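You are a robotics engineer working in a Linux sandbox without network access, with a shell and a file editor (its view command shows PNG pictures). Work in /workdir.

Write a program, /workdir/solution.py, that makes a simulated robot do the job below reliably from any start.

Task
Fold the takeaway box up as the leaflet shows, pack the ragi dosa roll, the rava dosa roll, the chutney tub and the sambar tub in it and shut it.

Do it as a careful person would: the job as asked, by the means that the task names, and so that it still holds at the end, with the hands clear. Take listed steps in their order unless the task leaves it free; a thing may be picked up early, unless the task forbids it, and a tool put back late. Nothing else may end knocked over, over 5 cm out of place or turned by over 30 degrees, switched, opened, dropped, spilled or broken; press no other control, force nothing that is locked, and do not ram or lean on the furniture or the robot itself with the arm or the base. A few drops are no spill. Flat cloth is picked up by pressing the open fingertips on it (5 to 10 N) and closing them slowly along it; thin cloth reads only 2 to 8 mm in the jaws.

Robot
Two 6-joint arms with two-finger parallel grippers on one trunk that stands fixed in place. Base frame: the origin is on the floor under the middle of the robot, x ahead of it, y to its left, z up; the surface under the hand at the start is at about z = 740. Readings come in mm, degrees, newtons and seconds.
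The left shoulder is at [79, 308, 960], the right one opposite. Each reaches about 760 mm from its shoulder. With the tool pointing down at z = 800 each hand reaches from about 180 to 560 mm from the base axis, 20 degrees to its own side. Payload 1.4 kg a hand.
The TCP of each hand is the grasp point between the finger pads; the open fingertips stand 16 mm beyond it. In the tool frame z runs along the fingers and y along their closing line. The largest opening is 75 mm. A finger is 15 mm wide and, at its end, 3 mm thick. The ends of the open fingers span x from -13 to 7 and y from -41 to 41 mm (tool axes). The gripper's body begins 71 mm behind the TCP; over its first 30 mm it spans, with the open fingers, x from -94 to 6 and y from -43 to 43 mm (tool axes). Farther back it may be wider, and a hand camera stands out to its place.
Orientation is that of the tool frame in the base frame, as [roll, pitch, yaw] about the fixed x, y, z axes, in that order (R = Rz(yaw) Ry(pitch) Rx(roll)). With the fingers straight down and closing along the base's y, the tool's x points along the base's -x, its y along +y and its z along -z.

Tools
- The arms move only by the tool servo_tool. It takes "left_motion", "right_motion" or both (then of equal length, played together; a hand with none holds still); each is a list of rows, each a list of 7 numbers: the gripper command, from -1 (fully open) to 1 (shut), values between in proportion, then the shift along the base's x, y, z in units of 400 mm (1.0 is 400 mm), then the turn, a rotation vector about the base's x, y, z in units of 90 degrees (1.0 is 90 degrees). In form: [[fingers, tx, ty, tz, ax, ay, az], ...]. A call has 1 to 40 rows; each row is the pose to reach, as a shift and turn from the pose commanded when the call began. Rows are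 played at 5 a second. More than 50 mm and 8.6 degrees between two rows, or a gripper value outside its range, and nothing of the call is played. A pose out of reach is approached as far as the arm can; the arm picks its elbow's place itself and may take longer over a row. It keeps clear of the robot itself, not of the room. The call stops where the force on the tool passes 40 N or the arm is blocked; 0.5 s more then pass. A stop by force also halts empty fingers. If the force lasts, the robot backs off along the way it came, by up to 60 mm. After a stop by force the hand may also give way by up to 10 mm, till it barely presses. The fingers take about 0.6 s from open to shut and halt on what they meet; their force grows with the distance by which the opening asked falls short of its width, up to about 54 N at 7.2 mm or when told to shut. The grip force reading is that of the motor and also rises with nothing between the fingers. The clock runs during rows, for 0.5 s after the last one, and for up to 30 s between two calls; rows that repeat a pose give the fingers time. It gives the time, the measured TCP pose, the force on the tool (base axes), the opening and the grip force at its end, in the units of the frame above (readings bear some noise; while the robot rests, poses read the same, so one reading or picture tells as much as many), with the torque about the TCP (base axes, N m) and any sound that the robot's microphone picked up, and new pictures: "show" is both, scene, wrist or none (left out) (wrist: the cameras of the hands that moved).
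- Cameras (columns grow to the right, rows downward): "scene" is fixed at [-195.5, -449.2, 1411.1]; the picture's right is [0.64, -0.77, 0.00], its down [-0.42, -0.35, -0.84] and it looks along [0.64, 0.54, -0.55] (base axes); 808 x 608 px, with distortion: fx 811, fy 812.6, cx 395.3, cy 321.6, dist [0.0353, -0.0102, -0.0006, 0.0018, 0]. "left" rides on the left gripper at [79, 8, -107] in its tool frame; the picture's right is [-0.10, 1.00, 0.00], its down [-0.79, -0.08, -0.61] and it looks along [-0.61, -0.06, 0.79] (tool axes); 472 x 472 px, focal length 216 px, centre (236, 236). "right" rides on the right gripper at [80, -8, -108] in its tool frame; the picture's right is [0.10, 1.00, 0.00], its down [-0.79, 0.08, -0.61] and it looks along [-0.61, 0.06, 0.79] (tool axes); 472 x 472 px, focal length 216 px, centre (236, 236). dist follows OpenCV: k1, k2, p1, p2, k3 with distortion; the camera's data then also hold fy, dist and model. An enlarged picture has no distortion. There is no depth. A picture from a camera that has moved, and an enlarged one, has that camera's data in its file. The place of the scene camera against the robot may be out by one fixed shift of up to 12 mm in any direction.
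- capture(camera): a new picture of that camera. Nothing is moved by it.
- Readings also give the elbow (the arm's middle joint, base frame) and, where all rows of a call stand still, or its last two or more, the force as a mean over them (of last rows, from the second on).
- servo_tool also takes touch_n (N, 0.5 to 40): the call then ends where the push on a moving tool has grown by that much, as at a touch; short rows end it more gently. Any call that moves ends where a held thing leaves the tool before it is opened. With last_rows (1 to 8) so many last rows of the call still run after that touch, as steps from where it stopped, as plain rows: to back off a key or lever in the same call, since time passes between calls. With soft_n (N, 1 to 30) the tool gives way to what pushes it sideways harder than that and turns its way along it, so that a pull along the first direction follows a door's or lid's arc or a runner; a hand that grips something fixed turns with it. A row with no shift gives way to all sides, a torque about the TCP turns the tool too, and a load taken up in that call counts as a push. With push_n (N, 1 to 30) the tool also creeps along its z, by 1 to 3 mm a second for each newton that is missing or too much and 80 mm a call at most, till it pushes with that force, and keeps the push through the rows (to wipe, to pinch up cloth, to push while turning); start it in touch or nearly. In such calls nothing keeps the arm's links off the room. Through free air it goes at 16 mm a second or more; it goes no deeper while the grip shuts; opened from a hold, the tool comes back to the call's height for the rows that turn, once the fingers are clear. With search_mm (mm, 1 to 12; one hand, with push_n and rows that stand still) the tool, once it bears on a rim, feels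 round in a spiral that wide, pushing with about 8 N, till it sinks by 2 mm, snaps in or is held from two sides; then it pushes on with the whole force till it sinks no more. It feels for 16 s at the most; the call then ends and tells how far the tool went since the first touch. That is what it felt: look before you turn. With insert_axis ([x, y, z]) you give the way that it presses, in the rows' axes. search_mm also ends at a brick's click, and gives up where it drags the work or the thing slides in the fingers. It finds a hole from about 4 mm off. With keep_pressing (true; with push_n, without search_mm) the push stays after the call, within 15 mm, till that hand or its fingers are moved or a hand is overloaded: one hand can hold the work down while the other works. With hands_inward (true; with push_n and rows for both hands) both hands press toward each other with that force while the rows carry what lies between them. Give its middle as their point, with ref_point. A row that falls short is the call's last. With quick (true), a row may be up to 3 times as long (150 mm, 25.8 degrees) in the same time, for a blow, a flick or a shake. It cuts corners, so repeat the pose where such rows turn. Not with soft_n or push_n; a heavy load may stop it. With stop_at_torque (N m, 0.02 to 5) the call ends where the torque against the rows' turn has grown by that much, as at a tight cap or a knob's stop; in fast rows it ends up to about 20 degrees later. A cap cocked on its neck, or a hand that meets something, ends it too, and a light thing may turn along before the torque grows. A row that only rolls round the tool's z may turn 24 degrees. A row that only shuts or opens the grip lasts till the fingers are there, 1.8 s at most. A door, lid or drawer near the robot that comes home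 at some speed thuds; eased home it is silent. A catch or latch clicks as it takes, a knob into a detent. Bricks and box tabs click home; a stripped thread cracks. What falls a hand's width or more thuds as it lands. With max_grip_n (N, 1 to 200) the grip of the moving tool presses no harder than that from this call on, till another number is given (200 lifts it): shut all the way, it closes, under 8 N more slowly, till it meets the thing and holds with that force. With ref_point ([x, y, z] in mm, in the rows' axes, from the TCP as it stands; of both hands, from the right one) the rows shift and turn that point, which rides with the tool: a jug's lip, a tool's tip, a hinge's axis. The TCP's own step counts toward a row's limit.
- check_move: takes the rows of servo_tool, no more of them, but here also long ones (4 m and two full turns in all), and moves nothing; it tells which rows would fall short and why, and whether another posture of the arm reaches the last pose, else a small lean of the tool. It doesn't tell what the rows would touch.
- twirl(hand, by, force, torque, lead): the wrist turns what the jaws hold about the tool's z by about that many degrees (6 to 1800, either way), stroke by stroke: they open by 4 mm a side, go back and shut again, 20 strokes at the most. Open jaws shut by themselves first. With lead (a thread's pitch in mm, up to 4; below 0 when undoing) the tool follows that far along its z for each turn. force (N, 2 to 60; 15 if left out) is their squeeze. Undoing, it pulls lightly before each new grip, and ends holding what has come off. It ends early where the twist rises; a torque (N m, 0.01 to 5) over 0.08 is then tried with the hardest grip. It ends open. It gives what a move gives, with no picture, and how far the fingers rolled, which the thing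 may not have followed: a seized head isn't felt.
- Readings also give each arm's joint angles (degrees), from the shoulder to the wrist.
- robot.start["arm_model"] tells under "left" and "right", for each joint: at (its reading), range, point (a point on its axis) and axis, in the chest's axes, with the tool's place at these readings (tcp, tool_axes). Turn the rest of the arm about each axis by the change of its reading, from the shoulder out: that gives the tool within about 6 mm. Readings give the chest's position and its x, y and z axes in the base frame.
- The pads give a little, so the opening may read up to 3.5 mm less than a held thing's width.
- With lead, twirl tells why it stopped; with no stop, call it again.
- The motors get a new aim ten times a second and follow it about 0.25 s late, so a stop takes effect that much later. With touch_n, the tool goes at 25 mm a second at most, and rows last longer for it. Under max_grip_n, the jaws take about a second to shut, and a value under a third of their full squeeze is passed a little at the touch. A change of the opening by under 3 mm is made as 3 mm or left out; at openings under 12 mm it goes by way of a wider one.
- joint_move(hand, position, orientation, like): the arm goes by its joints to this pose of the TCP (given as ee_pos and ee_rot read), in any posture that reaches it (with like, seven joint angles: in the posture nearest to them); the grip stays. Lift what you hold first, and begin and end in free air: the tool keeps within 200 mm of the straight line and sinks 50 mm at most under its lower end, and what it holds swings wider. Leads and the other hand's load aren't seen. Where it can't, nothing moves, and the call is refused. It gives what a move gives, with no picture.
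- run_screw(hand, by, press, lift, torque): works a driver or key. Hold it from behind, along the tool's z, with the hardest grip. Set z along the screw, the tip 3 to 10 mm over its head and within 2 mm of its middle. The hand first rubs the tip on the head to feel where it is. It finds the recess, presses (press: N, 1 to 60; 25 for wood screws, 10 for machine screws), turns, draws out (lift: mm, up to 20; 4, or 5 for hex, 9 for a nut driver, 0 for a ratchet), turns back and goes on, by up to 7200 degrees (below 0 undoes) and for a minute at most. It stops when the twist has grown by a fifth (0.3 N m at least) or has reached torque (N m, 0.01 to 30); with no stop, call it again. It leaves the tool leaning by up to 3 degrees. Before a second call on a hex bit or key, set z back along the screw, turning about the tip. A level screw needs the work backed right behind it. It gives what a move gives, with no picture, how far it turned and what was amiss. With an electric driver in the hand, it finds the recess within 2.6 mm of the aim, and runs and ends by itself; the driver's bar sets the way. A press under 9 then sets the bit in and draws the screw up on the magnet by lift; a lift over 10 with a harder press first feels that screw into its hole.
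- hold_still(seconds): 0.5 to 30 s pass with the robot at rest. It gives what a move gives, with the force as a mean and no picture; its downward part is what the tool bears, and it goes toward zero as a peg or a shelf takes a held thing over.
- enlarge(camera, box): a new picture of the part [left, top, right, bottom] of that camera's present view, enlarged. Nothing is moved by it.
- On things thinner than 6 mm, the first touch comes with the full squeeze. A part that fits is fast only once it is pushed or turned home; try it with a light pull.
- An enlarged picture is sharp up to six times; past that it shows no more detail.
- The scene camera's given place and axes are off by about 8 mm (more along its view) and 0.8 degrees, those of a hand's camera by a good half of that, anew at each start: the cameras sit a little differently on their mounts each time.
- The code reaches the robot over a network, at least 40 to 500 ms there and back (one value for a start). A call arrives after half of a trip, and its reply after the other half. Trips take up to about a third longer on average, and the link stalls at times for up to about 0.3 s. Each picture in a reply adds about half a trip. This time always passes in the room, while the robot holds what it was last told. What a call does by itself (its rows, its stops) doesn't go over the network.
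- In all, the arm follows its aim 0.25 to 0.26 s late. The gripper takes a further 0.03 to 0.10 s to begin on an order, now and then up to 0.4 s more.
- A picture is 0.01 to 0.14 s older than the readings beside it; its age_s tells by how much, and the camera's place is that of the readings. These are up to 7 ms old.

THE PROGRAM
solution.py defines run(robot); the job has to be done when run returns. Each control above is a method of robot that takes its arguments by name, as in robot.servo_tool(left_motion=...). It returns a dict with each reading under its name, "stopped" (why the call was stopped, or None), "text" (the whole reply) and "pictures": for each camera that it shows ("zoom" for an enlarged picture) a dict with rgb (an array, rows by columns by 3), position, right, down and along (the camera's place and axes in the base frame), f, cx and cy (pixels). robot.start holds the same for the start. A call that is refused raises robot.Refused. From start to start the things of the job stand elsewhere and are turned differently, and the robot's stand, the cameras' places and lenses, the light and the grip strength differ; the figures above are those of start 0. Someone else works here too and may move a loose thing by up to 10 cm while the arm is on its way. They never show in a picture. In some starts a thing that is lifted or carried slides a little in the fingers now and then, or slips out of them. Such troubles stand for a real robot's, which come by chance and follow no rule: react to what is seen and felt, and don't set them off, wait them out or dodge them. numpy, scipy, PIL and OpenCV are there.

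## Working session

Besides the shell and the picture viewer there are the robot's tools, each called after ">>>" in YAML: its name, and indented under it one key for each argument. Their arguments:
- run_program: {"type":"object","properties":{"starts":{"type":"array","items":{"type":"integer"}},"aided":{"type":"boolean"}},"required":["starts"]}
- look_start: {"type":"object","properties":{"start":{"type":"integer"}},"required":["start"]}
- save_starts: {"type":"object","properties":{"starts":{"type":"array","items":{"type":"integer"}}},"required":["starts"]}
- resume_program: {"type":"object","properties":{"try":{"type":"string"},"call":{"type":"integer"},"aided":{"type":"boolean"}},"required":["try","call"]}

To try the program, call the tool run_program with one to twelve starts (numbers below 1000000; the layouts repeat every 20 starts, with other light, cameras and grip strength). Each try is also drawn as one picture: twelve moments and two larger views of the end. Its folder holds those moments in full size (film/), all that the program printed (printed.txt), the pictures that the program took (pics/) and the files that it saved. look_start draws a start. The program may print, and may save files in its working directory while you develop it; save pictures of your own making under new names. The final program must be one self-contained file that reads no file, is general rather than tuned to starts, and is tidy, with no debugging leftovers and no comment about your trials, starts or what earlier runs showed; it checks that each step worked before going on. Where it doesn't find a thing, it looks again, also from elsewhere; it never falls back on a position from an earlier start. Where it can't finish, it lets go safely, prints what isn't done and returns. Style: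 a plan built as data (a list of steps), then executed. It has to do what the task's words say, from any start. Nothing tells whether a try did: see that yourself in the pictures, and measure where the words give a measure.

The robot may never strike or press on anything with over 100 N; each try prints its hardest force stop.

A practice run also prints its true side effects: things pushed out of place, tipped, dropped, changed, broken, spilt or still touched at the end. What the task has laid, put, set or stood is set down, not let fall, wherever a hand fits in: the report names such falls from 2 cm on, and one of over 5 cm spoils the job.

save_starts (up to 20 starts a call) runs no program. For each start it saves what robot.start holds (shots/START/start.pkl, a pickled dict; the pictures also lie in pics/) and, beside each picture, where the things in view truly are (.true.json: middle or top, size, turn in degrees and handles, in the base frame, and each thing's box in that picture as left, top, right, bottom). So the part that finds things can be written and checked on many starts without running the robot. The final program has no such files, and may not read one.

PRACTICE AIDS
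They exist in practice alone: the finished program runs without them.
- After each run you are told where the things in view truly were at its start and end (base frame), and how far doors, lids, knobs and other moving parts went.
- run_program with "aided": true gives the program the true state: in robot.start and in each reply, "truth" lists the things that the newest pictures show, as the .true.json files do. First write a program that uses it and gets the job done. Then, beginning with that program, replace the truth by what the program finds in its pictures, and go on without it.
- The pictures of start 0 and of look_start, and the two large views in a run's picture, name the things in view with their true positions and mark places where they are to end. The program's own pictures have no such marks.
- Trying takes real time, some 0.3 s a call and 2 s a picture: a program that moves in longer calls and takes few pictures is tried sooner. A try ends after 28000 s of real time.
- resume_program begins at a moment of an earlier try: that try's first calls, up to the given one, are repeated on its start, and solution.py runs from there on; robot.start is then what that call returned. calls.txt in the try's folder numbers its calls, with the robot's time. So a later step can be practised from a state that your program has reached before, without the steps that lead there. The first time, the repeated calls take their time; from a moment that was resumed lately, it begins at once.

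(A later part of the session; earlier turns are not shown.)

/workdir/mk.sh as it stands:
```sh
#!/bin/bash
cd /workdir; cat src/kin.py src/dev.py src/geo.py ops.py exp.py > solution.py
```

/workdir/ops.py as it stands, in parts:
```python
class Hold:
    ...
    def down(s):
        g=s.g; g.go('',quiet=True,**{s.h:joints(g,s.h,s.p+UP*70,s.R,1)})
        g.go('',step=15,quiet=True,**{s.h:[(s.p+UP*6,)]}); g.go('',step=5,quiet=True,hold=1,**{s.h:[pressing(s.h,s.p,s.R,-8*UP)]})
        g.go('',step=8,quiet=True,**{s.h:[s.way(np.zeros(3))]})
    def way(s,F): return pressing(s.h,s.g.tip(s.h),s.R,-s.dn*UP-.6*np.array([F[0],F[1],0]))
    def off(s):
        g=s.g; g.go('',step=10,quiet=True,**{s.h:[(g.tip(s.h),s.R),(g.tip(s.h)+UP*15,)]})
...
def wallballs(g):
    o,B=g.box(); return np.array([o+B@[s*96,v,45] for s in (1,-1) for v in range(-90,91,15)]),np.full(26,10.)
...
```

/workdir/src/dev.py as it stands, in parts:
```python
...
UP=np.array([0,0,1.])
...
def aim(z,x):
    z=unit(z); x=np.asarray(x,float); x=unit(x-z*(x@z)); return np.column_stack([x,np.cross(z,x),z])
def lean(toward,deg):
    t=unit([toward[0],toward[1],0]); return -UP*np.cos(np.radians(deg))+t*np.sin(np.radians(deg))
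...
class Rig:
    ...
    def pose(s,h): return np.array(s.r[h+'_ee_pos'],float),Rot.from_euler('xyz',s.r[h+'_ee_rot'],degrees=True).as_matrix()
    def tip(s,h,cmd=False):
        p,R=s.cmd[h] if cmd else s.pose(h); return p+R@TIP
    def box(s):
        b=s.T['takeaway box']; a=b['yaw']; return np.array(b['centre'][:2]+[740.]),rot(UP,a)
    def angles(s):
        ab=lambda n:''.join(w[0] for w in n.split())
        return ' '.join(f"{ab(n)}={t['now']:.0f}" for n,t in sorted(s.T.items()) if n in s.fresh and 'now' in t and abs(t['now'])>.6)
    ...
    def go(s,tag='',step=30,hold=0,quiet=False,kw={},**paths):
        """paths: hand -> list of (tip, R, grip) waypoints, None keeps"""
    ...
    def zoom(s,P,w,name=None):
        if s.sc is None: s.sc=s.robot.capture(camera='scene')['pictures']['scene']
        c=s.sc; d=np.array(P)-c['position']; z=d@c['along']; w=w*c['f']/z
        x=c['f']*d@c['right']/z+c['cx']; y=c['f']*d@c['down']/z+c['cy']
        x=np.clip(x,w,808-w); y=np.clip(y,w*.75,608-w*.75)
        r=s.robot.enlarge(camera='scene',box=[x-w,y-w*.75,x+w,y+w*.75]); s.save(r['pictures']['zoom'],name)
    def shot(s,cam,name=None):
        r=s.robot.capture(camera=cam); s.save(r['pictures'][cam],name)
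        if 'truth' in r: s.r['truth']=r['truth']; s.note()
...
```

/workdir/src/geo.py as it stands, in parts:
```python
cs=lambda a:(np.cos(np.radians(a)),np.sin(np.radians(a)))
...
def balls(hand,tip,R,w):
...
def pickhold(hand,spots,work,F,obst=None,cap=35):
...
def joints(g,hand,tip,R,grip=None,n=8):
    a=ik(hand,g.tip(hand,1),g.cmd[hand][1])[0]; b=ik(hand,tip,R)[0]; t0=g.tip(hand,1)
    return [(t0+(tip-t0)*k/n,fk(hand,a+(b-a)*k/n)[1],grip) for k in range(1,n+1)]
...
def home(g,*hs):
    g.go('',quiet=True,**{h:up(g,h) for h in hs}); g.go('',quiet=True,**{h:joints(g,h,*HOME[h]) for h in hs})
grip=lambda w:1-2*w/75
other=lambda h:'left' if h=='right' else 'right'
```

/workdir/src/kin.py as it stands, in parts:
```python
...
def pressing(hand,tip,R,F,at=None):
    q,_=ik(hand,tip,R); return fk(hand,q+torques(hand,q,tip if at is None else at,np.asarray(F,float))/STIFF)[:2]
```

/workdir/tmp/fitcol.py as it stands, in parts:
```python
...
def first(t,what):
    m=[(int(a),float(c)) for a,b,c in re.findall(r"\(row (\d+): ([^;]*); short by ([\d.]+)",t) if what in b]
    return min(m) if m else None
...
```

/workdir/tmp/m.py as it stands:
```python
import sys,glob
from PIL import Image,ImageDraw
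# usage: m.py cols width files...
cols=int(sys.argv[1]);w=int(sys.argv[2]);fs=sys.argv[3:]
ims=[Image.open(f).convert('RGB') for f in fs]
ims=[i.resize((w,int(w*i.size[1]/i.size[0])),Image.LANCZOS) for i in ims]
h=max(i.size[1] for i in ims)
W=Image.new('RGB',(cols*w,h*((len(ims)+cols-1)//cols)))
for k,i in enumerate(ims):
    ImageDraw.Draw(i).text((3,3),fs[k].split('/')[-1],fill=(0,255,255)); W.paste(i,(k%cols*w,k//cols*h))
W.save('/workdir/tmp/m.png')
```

```bash
cd /workdir
cat >> ops.py <<'E'
def front(g,wh,ln=8,Fn=10):
    hh=other(wh); o,B=g.box(); U,V=B[:,0],B[:,1]; W=lambda u,v,z:o+B@np.array([u,v,z],float)
    H,N=W(0,-96.5,0),V
    C=lambda r,a,z=0:H-N*r*cs(a)[0]+UP*(r*cs(a)[1]+z)
    P=lambda x,z:H+N*x+UP*z
    c=max((1,-1),key=lambda c:balls(wh,C(80,0),aim(lean(N,8),c*U),75)[2]); Rl=lambda l:aim(lean(N,l),c*U); Yl=lambda l:N*cs(l)[0]+UP*cs(l)[1]
    R,Y=Rl(ln),Yl(ln)
    work=[balls(wh,P(x,z),Rl(l),w) for x,z,l,w in ((-60,5,8,75),(0,90,20,50),(35,55,20,50),(20,20,5,40))]
    ho=Hold(g,hh,*pickhold(hh,[W(a,b,2) for a,b in ((0,20),(0,35),(0,50))],work,-18*UP-N*7,wallballs(g)),18); ho.down()
    g.go('',quiet=True,**{wh:joints(g,wh,C(121,0,80)+Y*37.5,R,-1)})
    g.go('',step=15,quiet=True,**{wh:[(C(121,0,20)+Y*37.5,)]})
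    g.go('',step=8,quiet=True,**{wh:[(C(121,0,-4)+Y*37.5,)]},hold=1)
    fing=lambda k:g.tip(wh)+k*g.pose(wh)[1][:,1]*np.sign(R[:,1]@N)*g.r[wh+'_width']/2
    z0=fing(-1)[2]-740; out=f'z0={z0:.1f}'
    def st(c,F,w=75,l=ln,k=-1,hold=0,nl=False):
        nonlocal out
        g.go('',step=8,quiet=True,hold=hold,**{wh:[(*pressing(wh,c-k*Yl(l)*w/2,Rl(l),F,c),grip(w))],hh:[ho.way(F)]}); t=fing(k)-H; f=np.array(g.r[wh+'_wrist_force']); T=g.T
        out+=f" |{t@N:.0f},{t[2]-z0:.0f} F{-f@N:.0f},{f[2]:.0f}:{T['front wall']['now']:.0f}/{T['wall top']['now']:.0f}/{T['inner wall']['now']:.0f}"+(f" w{g.r[wh+'_width']:.0f} e{T['right front ear']['now']:.0f}" if nl else '')
        return fing(k)
    flat=lambda p,z:np.array([p[0],p[1],740+z0+z])
    p=st(C(111,0,z0),N*3-UP*1.5); p=st(flat(p,0),N*Fn*.6-UP*3); p=st(flat(p,0),N*Fn-UP*3); a0=0
    for a in (4,12,22,32,42):
        p=st(flat(p,111*cs(a)[1])+N*111*(cs(a0)[0]-cs(a)[0]),N*Fn*.9-UP*a/20); a0=a
    g.go('',step=12,quiet=True,**{wh:[(p+Y*37.5,R),(C(125,22,z0)+Y*37.5,R),(C(135,5,z0)+Y*37.5,R),(C(140,5,z0),Rl(20),1)],hh:[ho.way(0*N)]})
    print(out,(g.box()[0]-o)[:2],g.angles()); out=''
    for x,z,f in ((-100,14,4),(-95,16,8),(-88,32,8),(-72,52,7),(-50,72,6),(-25,86,5)): st(P(x,z+z0),N*f,0,20,1)
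    print(out); out=''; g.zoom(P(0,50),150)
    for b in (0,25,50,70,90): st(P(2+40*cs(b)[1],56+z0+40*cs(b)[0]),9*(N*cs(b)[0]-UP*cs(b)[1]),55,20,1,nl=True)
    print(out); out=''; g.zoom(P(0,50),150)
    for x,z,w,l,f in ((40,44,48,18,8),(36,32,42,14,7),(28,22,33,8,5),(18,15,22,3,2),(10,14,12,0,0),(4,14,0,0,0)): st(P(x,z+z0),-UP*f,w,l,1,1,True)
    print(out); out=''; g.zoom(P(0,50),150)
    g.go('',quiet=True,step=12,hold=2,**{wh:[(P(3,14),None,grip(40)),(P(3,20),),(P(3,90),)]})
    ho.off(); home(g,wh,hh); print('rest',g.angles(),(g.box()[0]-o)[:2])
E
cat > exp.py <<'E'
def run(robot):
    g=Rig(robot); home(g,'left','right')
    front(g,'left')
    g.zoom(g.box()[0],200); g.shot('left')
E
./mk.sh; tail -3 runs/024_start5/calls.txt
```

```text
135 321.9 s servo_tool
136 326.0 s servo_tool
137 326.5 s enlarge
```

>>> resume_program:
  try: "024_start5"
  call: 136
  aided: true

```text
start 5: the program ran to its end; ended at 404 s after 45 calls; force stops 0; side effects: none; picture: runs/025_start5/film.png
truly, at the start (base frame, mm): takeaway box middle [407.0, 28.0, 741.0], turned 161.0 degrees; ragi dosa roll middle [550.0, -489.0, 756.0], turned -71.0 degrees; takeaway box inside top [406.0, 26.0, 743.0], turned 161.0 degrees; rava dosa roll middle [568.0, -547.0, 756.0], turned -74.0 degrees; chutney tub middle [325.0, 354.0, 754.0], turned 168.0 degrees; sambar tub middle [636.0, 238.0, 754.0], turned 30.0 degrees; takeaway box lid middle [328.0, -200.0, 741.0], turned to 0.0 degrees (shut 90.0, open 0.0); takeaway box lid flap middle [290.0, -308.0, 741.0], turned to 0.0 degrees (shut 90.0, open 0.0); takeaway box left lid wing middle [428.0, -239.0, 741.0], turned to 0.0 degrees (shut 90.0, open 0.0); takeaway box right lid wing middle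 [224.0, -168.0, 741.0], turned to 0.0 degrees (shut 90.0, open 0.0); takeaway box back wall middle [366.0, -89.0, 741.0], turned to -0.0 degrees (shut 90.0, open 0.0); takeaway box left back ear middle [478.0, -127.0, 742.0], turned to 0.0 degrees (shut 90.0, open 0.0); takeaway box right back ear middle [255.0, -50.0, 742.0], turned to 0.0 degrees (shut 90.0, open 0.0); takeaway box right front ear middle [335.0, 182.0, 741.0], turned to 0.0 degrees (shut 90.0, open 0.0); takeaway box left side middle [518.0, -11.0, 741.0], turned to -0.0 degrees (shut 90.0, open 0.0); takeaway box right side middle [295.0, 66.0, 741.0], turned to -0.0 degrees (shut 90.0, open 0.0)
truly, at the end (base frame, mm): takeaway box middle [382.0, 2.0, 741.0], turned 159.0 degrees; ragi dosa roll middle [550.0, -489.0, 756.0], turned -71.0 degrees; takeaway box inside top [381.0, 0.0, 743.0], turned 159.0 degrees; rava dosa roll middle [568.0, -547.0, 756.0], turned -74.0 degrees; chutney tub middle [325.0, 354.0, 754.0], turned 168.0 degrees; sambar tub middle [636.0, 238.0, 754.0], turned 30.0 degrees; takeaway box lid flap middle [257.0, -330.0, 742.0], turned to 0.2 degrees (shut 90.0, open 0.0); takeaway box left lid wing middle [397.0, -265.0, 742.0], turned to 0.2 degrees (shut 90.0, open 0.0); takeaway box lid middle [297.0, -224.0, 741.0], turned to -0.0 degrees (shut 90.0, open 0.0); takeaway box inner wall middle [434.0, 142.0, 801.0], turned to 1.4 degrees (shut 90.0, open 0.0); takeaway box right front ear middle [349.0, 116.0, 775.0], turned to 86.5 degrees (shut 90.0, open 0.0); takeaway box wall top middle [432.0, 136.0, 772.0], turned to 44.3 degrees (shut 90.0, open 0.0); takeaway box right lid wing middle [195.0, -189.0, 742.0], turned to 0.4 degrees (shut 90.0, open 0.0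); takeaway box left back ear middle [414.0, -116.0, 775.0], turned to 79.1 degrees (shut 90.0, open 0.0); takeaway box back wall middle [338.0, -113.0, 741.0], turned to -0.0 degrees (shut 90.0, open 0.0); takeaway box front wall middle [424.0, 114.0, 755.0], turned to 30.9 degrees (shut 90.0, open 0.0)
truly, parts that move: takeaway box lid turns from 90 (shut) to 0 (open) degrees: 0 at the start, -0.3 to 0 on the way, -0 at the end; takeaway box lid flap turns from 90 (shut) to 0 (open) degrees: 0 at the start, 0 to 0.3 on the way, 0.2 at the end; takeaway box left lid wing turns from 90 (shut) to 0 (open) degrees: 0 at the start, 0 to 0.3 on the way, 0.2 at the end; takeaway box right lid wing turns from 90 (shut) to 0 (open) degrees: 0 at the start, 0 to 0.5 on the way, 0.4 at the end; takeaway box back wall turns from 90 (shut) to 0 (open) degrees: -0 at the start, -0.3 to 0.3 on the way, -0 at the end; takeaway box left back ear turns from 90 (shut) to 0 (open) degrees: 0 at the start, -4.1 to 146.7 on the way, 79.1 at the end; takeaway box right back ear turns from 90 (shut) to 0 (open) degrees: 0 at the start, -19.4 to 91.7 on the way, 49.1 at the end; takeaway box right front ear turns from 90 (shut) to 0 (open) degrees: 0 at the start, -19.4 to 159.3 on the way, 86.5 at the end
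hold right (0, 30, 60, 180, 35)
z0=-0.6 |-113,0 F4,3:0/-0/-0 |-107,0 F2,3:0/-0/-0 |-104,0 F9,3:0/-0/-0 |-105,7 F10,-1:3/1/0 |-103,23 F8,-1:6/6/5 |-96,41 F7,-1:11/11/10 |-84,59 F7,1:16/21/14 |-59,72 F4,-1:17/50/14 [0. 1.] fw=3 iw=-2 lbe=79 lfe=82 ls=74 rbe=49 rfe=86 rs=73 wt=16
 |-105,14 F10,1:-0/19/-0 |-102,17 F12,4:-0/22/0 |-94,33 F12,3:-0/36/6 |-63,54 F5,2:10/57/12 |-42,73 F3,-2:32/54/9 |-19,87 F1,0:51/51/8
 |19,104 F2,0:53/35/3 w55 e86 |31,97 F2,2:59/40/4 w55 e86 |33,80 F3,4:63/40/4 w55 e86 |21,61 F6,7:49/36/2 w55 e86 |10,43 F9,6:28/48/5 w55 e86
 |3,32 F11,8:20/57/7 w49 e86 |-4,23 F13,7:14/67/6 w43 e86 |-11,19 F11,8:17/70/6 w34 e86 |-21,17 F12,5:17/77/5 w23 e86 |-30,19 F12,6:19/79/4 w13 e86 |-39,22 F13,8:20/81/2 w2 e86
rest fw=31 iw=1 lbe=79 rfe=86 wt=44 [ -9. -21.]
```

```bash
cd /workdir
python3 - <<'E'
s=open('ops.py').read()
a=s.index("    g.go('',step=12,quiet=True,**{wh:[(p+Y*37.5,R),(C(125,22"); b=s.index("    g.go('',quiet=True,step=12,hold=2,**{wh:[(P(3,14)")
s=s[:a]+'''    g.go('',step=12,quiet=True,**{wh:[(p+Y*37.5,R),(C(125,22,z0)+Y*37.5,R),(C(135,5,z0)+Y*37.5,R),(C(135,5,z0),Rl(35),1)],hh:[ho.way(0*N)]})
    print(out,(g.box()[0]-o)[:2],g.angles()); out=''
    for x,z,f in ((-104,5,3),(-96,16,7),(-80,14,7),(-60,7,8),(-52,10,11),(-47,22,11),(-36,34,11),(-20,42,10),(0,44,10)): st(P(x,z+z0),N*f,0,35,1)
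    print(out); out=''; g.zoom(P(0,50),130)
    for x,z,w,f,d in ((2,62,0,8,-2),(14,82,0,8,0),(30,78,42,8,3),(37,67,48,7,5),(40,56,50,6,6)): st(P(x,z+z0),N*f-UP*d,w,35,1,nl=True)
    print(out); out=''; g.zoom(P(0,50),130)
    for x,z,w,l,f in ((38,41,43,25,6),(29,27,30,12,5),(18,19,19,0,3),(10,16,10,0,0),(5,16,0,0,0)): st(P(x,z+z0),N*5-UP*f,w,l,1,1,True)
    print(out); out=''; g.zoom(P(0,50),130)
'''+s[b:]
open('ops.py','w').write(s)
E
./mk.sh
```

```text
(no output)
```

>>> resume_program:
  try: "024_start5"
  call: 136
  aided: true

```text
start 5: the program ran to its end; ended at 407 s after 47 calls; force stops 0; side effects: none; picture: runs/026_start5/film.png
truly, at the start (base frame, mm): takeaway box middle [407.0, 28.0, 741.0], turned 161.0 degrees; ragi dosa roll middle [550.0, -489.0, 756.0], turned -71.0 degrees; takeaway box inside top [406.0, 26.0, 743.0], turned 161.0 degrees; rava dosa roll middle [568.0, -547.0, 756.0], turned -74.0 degrees; chutney tub middle [325.0, 354.0, 754.0], turned 168.0 degrees; sambar tub middle [636.0, 238.0, 754.0], turned 30.0 degrees; takeaway box lid middle [328.0, -200.0, 741.0], turned to 0.0 degrees (shut 90.0, open 0.0); takeaway box lid flap middle [290.0, -308.0, 741.0], turned to 0.0 degrees (shut 90.0, open 0.0); takeaway box left lid wing middle [428.0, -239.0, 741.0], turned to 0.0 degrees (shut 90.0, open 0.0); takeaway box right lid wing middle [224.0, -168.0, 741.0], turned to 0.0 degrees (shut 90.0, open 0.0); takeaway box back wall middle [366.0, -89.0, 741.0], turned to -0.0 degrees (shut 90.0, open 0.0); takeaway box left back ear middle [478.0, -127.0, 742.0], turned to 0.0 degrees (shut 90.0, open 0.0); takeaway box right back ear middle [255.0, -50.0, 742.0], turned to 0.0 degrees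 (shut 90.0, open 0.0); takeaway box right front ear middle [335.0, 182.0, 741.0], turned to 0.0 degrees (shut 90.0, open 0.0); takeaway box left side middle [518.0, -11.0, 741.0], turned to -0.0 degrees (shut 90.0, open 0.0); takeaway box right side middle [295.0, 66.0, 741.0], turned to -0.0 degrees (shut 90.0, open 0.0)
truly, at the end (base frame, mm): takeaway box middle [391.0, 26.0, 741.0], turned 160.0 degrees; ragi dosa roll middle [550.0, -489.0, 756.0], turned -71.0 degrees; takeaway box inside top [390.0, 25.0, 743.0], turned 160.0 degrees; rava dosa roll middle [568.0, -547.0, 756.0], turned -74.0 degrees; chutney tub middle [325.0, 354.0, 754.0], turned 168.0 degrees; sambar tub middle [636.0, 238.0, 754.0], turned 30.0 degrees; takeaway box lid flap middle [270.0, -307.0, 742.0], turned to 0.2 degrees (shut 90.0, open 0.0); takeaway box left lid wing middle [409.0, -241.0, 742.0], turned to 0.2 degrees (shut 90.0, open 0.0); takeaway box lid middle [309.0, -200.0, 741.0], turned to -0.0 degrees (shut 90.0, open 0.0); takeaway box right front ear middle [337.0, 143.0, 781.0], turned to 93.7 degrees (shut 90.0, open 0.0); takeaway box inner wall middle [424.0, 117.0, 825.0], turned to 1.5 degrees (shut 90.0, open 0.0); takeaway box wall top middle [427.0, 126.0, 797.0], turned to 29.5 degrees (shut 90.0, open 0.0); takeaway box right lid wing middle [206.0, -167.0, 742.0], turned to 0.4 degrees (shut 90.0, open 0.0); takeaway box front wall middle [425.0, 122.0, 768.0], turned to 78.2 degrees (shut 90.0, open 0.0); takeaway box left back ear middle [443.0, -97.0, 781.0], turned to 79.0 degrees (shut 90.0, open 0.0); takeaway box back wall middle [349.0, -90.0, 741.0], turned to 0.0 degrees (shut 90.0, open 0.0)
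truly, parts that move: takeaway box lid turns from 90 (shut) to 0 (open) degrees: 0 at the start, -0.1 to 0 on the way, -0 at the end; takeaway box lid flap turns from 90 (shut) to 0 (open) degrees: 0 at the start, 0 to 0.3 on the way, 0.2 at the end; takeaway box left lid wing turns from 90 (shut) to 0 (open) degrees: 0 at the start, 0 to 0.2 on the way, 0.2 at the end; takeaway box right lid wing turns from 90 (shut) to 0 (open) degrees: 0 at the start, 0 to 0.4 on the way, 0.4 at the end; takeaway box back wall turns from 90 (shut) to 0 (open) degrees: -0 at the start, -0 to 0.3 on the way, 0 at the end; takeaway box left back ear turns from 90 (shut) to 0 (open) degrees: 0 at the start, 0 to 79.3 on the way, 79 at the end; takeaway box right back ear turns from 90 (shut) to 0 (open) degrees: 0 at the start, 0 to 49.2 on the way, 48.9 at the end; takeaway box right front ear turns from 90 (shut) to 0 (open) degrees: 0 at the start, 0 to 161.9 on the way, 93.7 at the end
hold right (0, 30, 60, 180, 35)
z0=-0.7 |-112,0 F1,2:0/-0/-0 |-107,1 F4,4:0/-0/-0 |-105,1 F10,3:0/-0/-0 |-105,6 F10,-2:2/0/-0 |-103,22 F9,-2:6/5/5 |-97,41 F7,-0:11/11/10 |-86,58 F8,1:17/17/14 |-62,71 F4,-1:17/46/14 [0. 1.] fw=3 iw=-2 lbe=79 lfe=82 ls=74 rbe=49 rfe=86 rs=73 wt=15
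 |-104,6 F4,1:0/16/-1 |-89,19 F5,-0:4/30/4 |-70,20 F5,-1:12/37/7 |-52,13 F8,-2:13/48/9 |-48,14 F12,2:16/48/7 |-45,25 F12,2:28/38/6 |-22,41 F5,-1:61/23/1 |-7,47 F4,-4:80/23/1 |9,49 F9,-3:99/22/1
 |13,68 F3,-1:96/24/1 w0 e108 |27,88 F2,-1:94/29/3 w0 e103 |45,89 F-1,6:93/41/6 w42 e106 |53,86 F4,15:102/39/2 w47 e141 |59,85 F4,25:107/44/2 w49 e154
 |65,71 F3,26:116/46/2 w42 e158 |63,54 F-1,28:123/50/2 w28 e162 |55,41 F-3,30:128/52/2 w18 e156 |48,38 F-5,29:131/53/2 w9 e150 |41,37 F-3,28:133/56/0 w0 e148
rest fw=78 iw=2 lbe=79 rfe=94 wt=30 [0. 3.]
```

```bash
cd /workdir
python3 tmp/m.py 3 540 runs/026_start5/v0*.png
```

```text
(no output)
```

View /workdir/tmp/m.png

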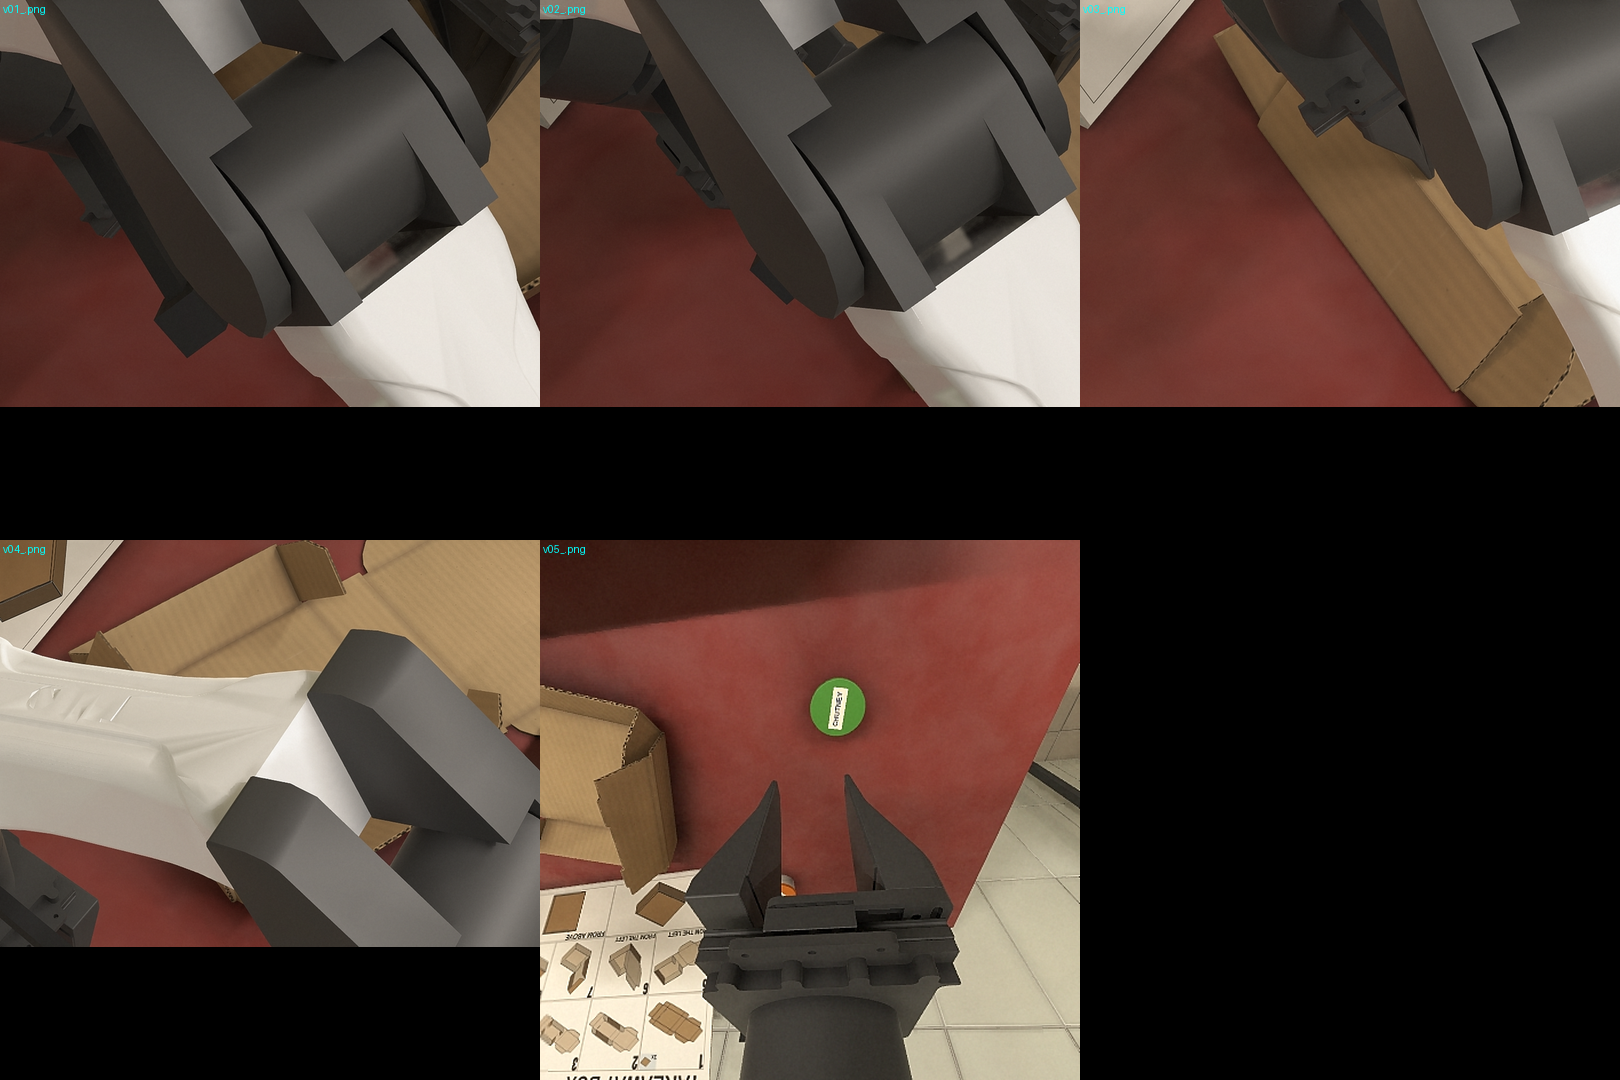

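```bash
cd /workdir && ls && wc -l src/*.py ops.py exp.py
```

```text
exp.py
mk.sh
ops.py
pics
runs
shots
solution.py
src
start0
tmp
   88 src/dev.py
   37 src/geo.py
   29 src/kin.py
  124 ops.py
    4 exp.py
  282 total
```

```bash
cd /workdir && cat src/kin.py src/dev.py src/geo.py
```

```text
import numpy as np
from scipy.spatial.transform import Rotation as Rot
UP=np.array([0,0,1.])
def unit(v):
    v=np.asarray(v,float); return v/np.linalg.norm(v)
def rot(axis,deg): return Rot.from_rotvec(unit(axis)*np.radians(deg)).as_matrix()
UPPER,FORE,WRIST,BEND=264.0,252.2,73.9,np.radians(13.8)
HAND=np.array([44.0,0,182.4])
FOOT={'left':np.array([60,300,960.]),'right':np.array([60,-300,960.])}
def ik(hand,tip,R):
    W=tip-R@HAND; d=W-FOOT[hand]; az=np.arctan2(d[1],d[0])
    er=np.array([np.cos(az),np.sin(az),0]); en=np.array([-er[1],er[0],0])
    z=R[:,2]; pz=unit(z-en*(z@en)); q=d-WRIST*pz-20*er; D=np.hypot(q@er,q[2])
    a=np.arctan2(q[2],q@er)+np.arccos(np.clip((UPPER**2+D*D-FORE**2)/(2*UPPER*D),-1,1))
    fa=np.arctan2(q[2]-UPPER*np.sin(a),q@er-UPPER*np.cos(a)); x0=np.cross(en,pz)
    pitch=(fa-np.arctan2(pz[2],pz@er)-BEND+np.pi)%(2*np.pi)-np.pi
    return np.array([az,np.pi/2-a,a-fa+BEND,pitch,np.arcsin(z@en),np.arctan2(np.cross(x0,R[:,0])@z,x0@R[:,0])]),D
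def fk(hand,q):
    er=np.array([np.cos(q[0]),np.sin(q[0]),0]); en=np.array([-er[1],er[0],0]); way=lambda a:er*np.cos(a)+UP*np.sin(a)
    a=np.pi/2-q[1]; fa=a-q[2]+BEND; pz=way(fa-q[3]-BEND)
    S=FOOT[hand]+20*er; E=S+UPPER*way(a); P=E+FORE*way(fa); W=P+WRIST*pz
    z=pz*np.cos(q[4])+en*np.sin(q[4]); x0=np.cross(en,pz); x=x0*np.cos(q[5])+np.cross(z,x0)*np.sin(q[5])
    R=np.column_stack([x,np.cross(z,x),z])
    return W+R@HAND,R,np.array([FOOT[hand],S,E,P,W,W]),np.array([UP,en,en,en,-x0,z])
def torques(hand,q,at,F,T=np.zeros(3)):
    _,_,pts,ax=fk(hand,q); return np.einsum('ij,ij->i',ax,np.cross(at-pts,F)/1000+T)
STIFF=np.array([280,300,280,17,15,10.])
def pressing(hand,tip,R,F,at=None):
    q,_=ik(hand,tip,R); return fk(hand,q+torques(hand,q,tip if at is None else at,np.asarray(F,float))/STIFF)[:2]
import numpy as np, pickle
from PIL import Image
from scipy.spatial.transform import Rotation as Rot
np.set_printoptions(precision=1,suppress=True,linewidth=200)
UP=np.array([0,0,1.])
def unit(v):
    v=np.asarray(v,float); return v/np.linalg.norm(v)
def rot(axis,deg): return Rot.from_rotvec(unit(axis)*np.radians(deg)).as_matrix()
def aim(z,x):
    z=unit(z); x=np.asarray(x,float); x=unit(x-z*(x@z)); return np.column_stack([x,np.cross(z,x),z])
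def lean(toward,deg):
    t=unit([toward[0],toward[1],0]); return -UP*np.cos(np.radians(deg))+t*np.sin(np.radians(deg))
TIP=np.array([0,0,16.])
class Rig:
    def __init__(s,robot):
        s.robot=robot; s.r=robot.start; s.cmd={h:s.pose(h) for h in ('left','right')}; s.n=0; s.log=[]; s.T={}; s.note()
        s.g={h:1-2*s.r[h+'_width']/75 if s.r[h+'_width']>1 else 1 for h in s.cmd}
        s.g={h:float(np.clip(g,-1,1)) for h,g in s.g.items()}
        s.sc=robot.start['pictures'].get('scene')
    def note(s):
        s.fresh=set()
        for t in s.r.get('truth',[]):
            n=t['name'].replace('takeaway box ',''); s.T[n]=t; s.fresh.add(n)
    def pose(s,h): return np.array(s.r[h+'_ee_pos'],float),Rot.from_euler('xyz',s.r[h+'_ee_rot'],degrees=True).as_matrix()
    def tip(s,h,cmd=False):
        p,R=s.cmd[h] if cmd else s.pose(h); return p+R@TIP
    def box(s):
        b=s.T['takeaway box']; a=b['yaw']; return np.array(b['centre'][:2]+[740.]),rot(UP,a)
    def angles(s):
        ab=lambda n:''.join(w[0] for w in n.split())
        return ' '.join(f"{ab(n)}={t['now']:.0f}" for n,t in sorted(s.T.items()) if n in s.fresh and 'now' in t and abs(t['now'])>.6)
    def rep(s,tag,hs):
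        b=s.T.get('takeaway box'); o=f"{tag} t={s.r['t']:.0f}"
        for h in hs:
            p,R=s.pose(h); o+=f" {h[0]}:{s.tip(h)} e{s.tip(h)-s.tip(h,1)} F{np.array(s.r[h+'_wrist_force']).round()} w{s.r[h+'_width']:.0f}"
        if b: o+=f" box{np.array(b['centre'],int)},{b['yaw']:.0f},{b['tilt']} "+s.angles()
        if s.r['stopped']: o+=' STOP '+s.r['stopped']
        for l in s.r['text'].split('\n'):
            if 'sound' in l or 'click' in l or 'heard' in l or 'short' in l: o+=' | '+l
        print(o)
    def go(s,tag='',step=30,hold=0,quiet=False,kw={},**paths):
        """paths: hand -> list of (tip, R, grip) waypoints, None keeps"""
        m=max(len(p) for p in paths.values()); rows={h:[] for h in paths}
        cur={h:(s.tip(h,1),s.cmd[h][1],s.g[h]) for h in paths}
        for i in range(m):
            nxt={}; n=1
            for h,p in paths.items():
                w=p[min(i,len(p)-1)]; w=list(w)+[None]*(3-len(w))
                nxt[h]=tuple(c if v is None else v for c,v in zip(cur[h],w))
                n=max(n,np.linalg.norm(nxt[h][0]-cur[h][0])/step,np.degrees(Rot.from_matrix(nxt[h][1]@cur[h][1].T).magnitude())/7)
            n=int(np.ceil(n))
            for h in paths:
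                rv=Rot.from_matrix(nxt[h][1]@cur[h][1].T).as_rotvec()
                for k in range(1,n+1):
                    R=Rot.from_rotvec(rv*k/n).as_matrix()@cur[h][1]
                    rows[h].append((cur[h][0]+(nxt[h][0]-cur[h][0])*k/n-R@TIP,R,nxt[h][2]))
            cur=nxt
        for h in rows: rows[h]+=[rows[h][-1]]*hold
        N=len(next(iter(rows.values())))
        for a in range(0,N,20):
            args={}
            for h in rows:
                p0,R0=s.cmd[h]
                args[h+'_motion']=[[float(g),*((p-p0)/400),*(Rot.from_matrix(R@R0.T).as_rotvec()/(np.pi/2))] for p,R,g in rows[h][a:a+20]]
            s.r=s.robot.servo_tool(**args,**kw); s.note()
            for h in rows:
                p,R,g=rows[h][a:a+20][-1]; s.cmd[h]=(p,R); s.g[h]=g
            for l in s.r['text'].split('\n'):
                if 'sound' in l or 'click' in l or 'heard' in l: print('  ##',l[:100])
            s.log.append((tag,dict(s.cmd),{k:v for k,v in s.r.items() if k not in ('pictures','text')})); pickle.dump(s.log,open('log.pkl','wb'))
            if s.r['stopped'] or 'out of reach' in s.r['text']:
                print('  !!',tag,int(s.r['t']),(s.r['stopped'] or '')[:80],*[l[:5]+l[l.index('('):][:60] for l in s.r['text'].split('\n') if 'out of reach' in l])
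                for h in rows:
                    if s.r['stopped'] or h+' hand out of reach' in s.r['text']: s.cmd[h]=s.pose(h)
                return False
        if not quiet: s.rep(tag,paths)
        return True
    def zoom(s,P,w,name=None):
        if s.sc is None: s.sc=s.robot.capture(camera='scene')['pictures']['scene']
        c=s.sc; d=np.array(P)-c['position']; z=d@c['along']; w=w*c['f']/z
        x=c['f']*d@c['right']/z+c['cx']; y=c['f']*d@c['down']/z+c['cy']
        x=np.clip(x,w,808-w); y=np.clip(y,w*.75,608-w*.75)
        r=s.robot.enlarge(camera='scene',box=[x-w,y-w*.75,x+w,y+w*.75]); s.save(r['pictures']['zoom'],name)
    def shot(s,cam,name=None):
        r=s.robot.capture(camera=cam); s.save(r['pictures'][cam],name)
        if 'truth' in r: s.r['truth']=r['truth']; s.note()
    def save(s,p,name):
        s.n+=1; Image.fromarray(p['rgb']).save(f"v{s.n:02d}_{name or ''}.png")
cs=lambda a:(np.cos(np.radians(a)),np.sin(np.radians(a)))
LIMIT=np.radians([[-110,110],[-88,118],[-90,170],[-88,88],[-88,88],[-118,118]])
def chest(P,r): return np.linalg.norm(np.maximum(np.abs(P-[30,0,864])-[140,420,28],0),axis=1)-r
def balls(hand,tip,R,w):
    q,D=ik(hand,tip,R); _,_,pts,ax=fk(hand,q); s=8 if hand=='left' else -8
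    L=np.array([[0,w/2,8,8],[0,-w/2,8,8],[-9,w/2,30,16],[-9,-w/2,30,16],[-22,w/2+6,62,24],[-22,-w/2-6,62,24],[-60,w/2+12,80,20],[-60,-w/2-12,80,20],
      [-20,20,102,28],[-20,-20,102,28],[-68,20,100,28],[-68,-20,100,28],[-44,0,145,34],[-44,0,185,42],[80,s,123,20],[45,0,143,12],[15,0,160,12]],float)
    P=tip+(L[:,:3]*[1,1,-1])@R.T; E,Pj=pts[2],pts[3]
    P=np.vstack([P,pts[4]+ax[4]*66,[Pj+(E-Pj)*f for f in (0,.25,.5,.75,1)]]); r=np.r_[L[:,3],40,54,40,40,40,50]
    m=min(np.degrees(np.minimum(q-LIMIT[:,0],LIMIT[:,1]-q)).min()*2,516-D)
    m=min(m,chest(P,r).min()-15)
    return P,r,m
def gap(a,b): return (np.linalg.norm(a[0][:,None]-b[0][None],axis=2)-a[1][:,None]-b[1][None]).min()
def pickhold(hand,spots,work,F,obst=None,cap=35):
    wb=(np.vstack([w[0] for w in work]),np.concatenate([w[1] for w in work])); best=(-1e9,)
    for k,p in enumerate(spots):
      for ln in (0,15,30):
        for az in range(0,360,30) if ln else (0,):
          for ca in range(0,360,30):
            R=aim(lean(cs(az),ln),[*cs(ca),0]); b=balls(hand,p,R,0)
            if b[2]<5: continue
            c=pressing(hand,p,R,F); b2=balls(hand,*c,0); b3=balls(hand,p+UP*70,R,0)
            m=min(b[2]+15,b2[2]+20,b3[2]+20,gap(b,wb),gap(b2,wb),cap)
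            if obst is not None: m=min(m,gap((b[0][2:],b[1][2:]),obst)+25)
            sc=m-.15*np.linalg.norm(c[0]-p)-1.5*k-.02*abs(np.degrees(ik(hand,p,R)[0][5]))
            if sc>best[0]: best=(sc,p,R,(k,ln,az,ca,round(m)))
    print('hold',hand,best[3]); return best[1],best[2]
def joints(g,hand,tip,R,grip=None,n=8):
    a=ik(hand,g.tip(hand,1),g.cmd[hand][1])[0]; b=ik(hand,tip,R)[0]; t0=g.tip(hand,1)
    return [(t0+(tip-t0)*k/n,fk(hand,a+(b-a)*k/n)[1],grip) for k in range(1,n+1)]
HOME={'left':(np.array([330,330,900.]),aim(-UP,[-1,0,0])),'right':(np.array([330,-330,900.]),aim(-UP,[-1,0,0]))}
def up(g,h,z=840):
    t=g.tip(h,1).copy(); m=g.tip(h); t[:2]=m[:2]; t[2]=max(z,t[2]); return [(t,g.pose(h)[1])]
def home(g,*hs):
    g.go('',quiet=True,**{h:up(g,h) for h in hs}); g.go('',quiet=True,**{h:joints(g,h,*HOME[h]) for h in hs})
grip=lambda w:1-2*w/75
other=lambda h:'left' if h=='right' else 'right'
```

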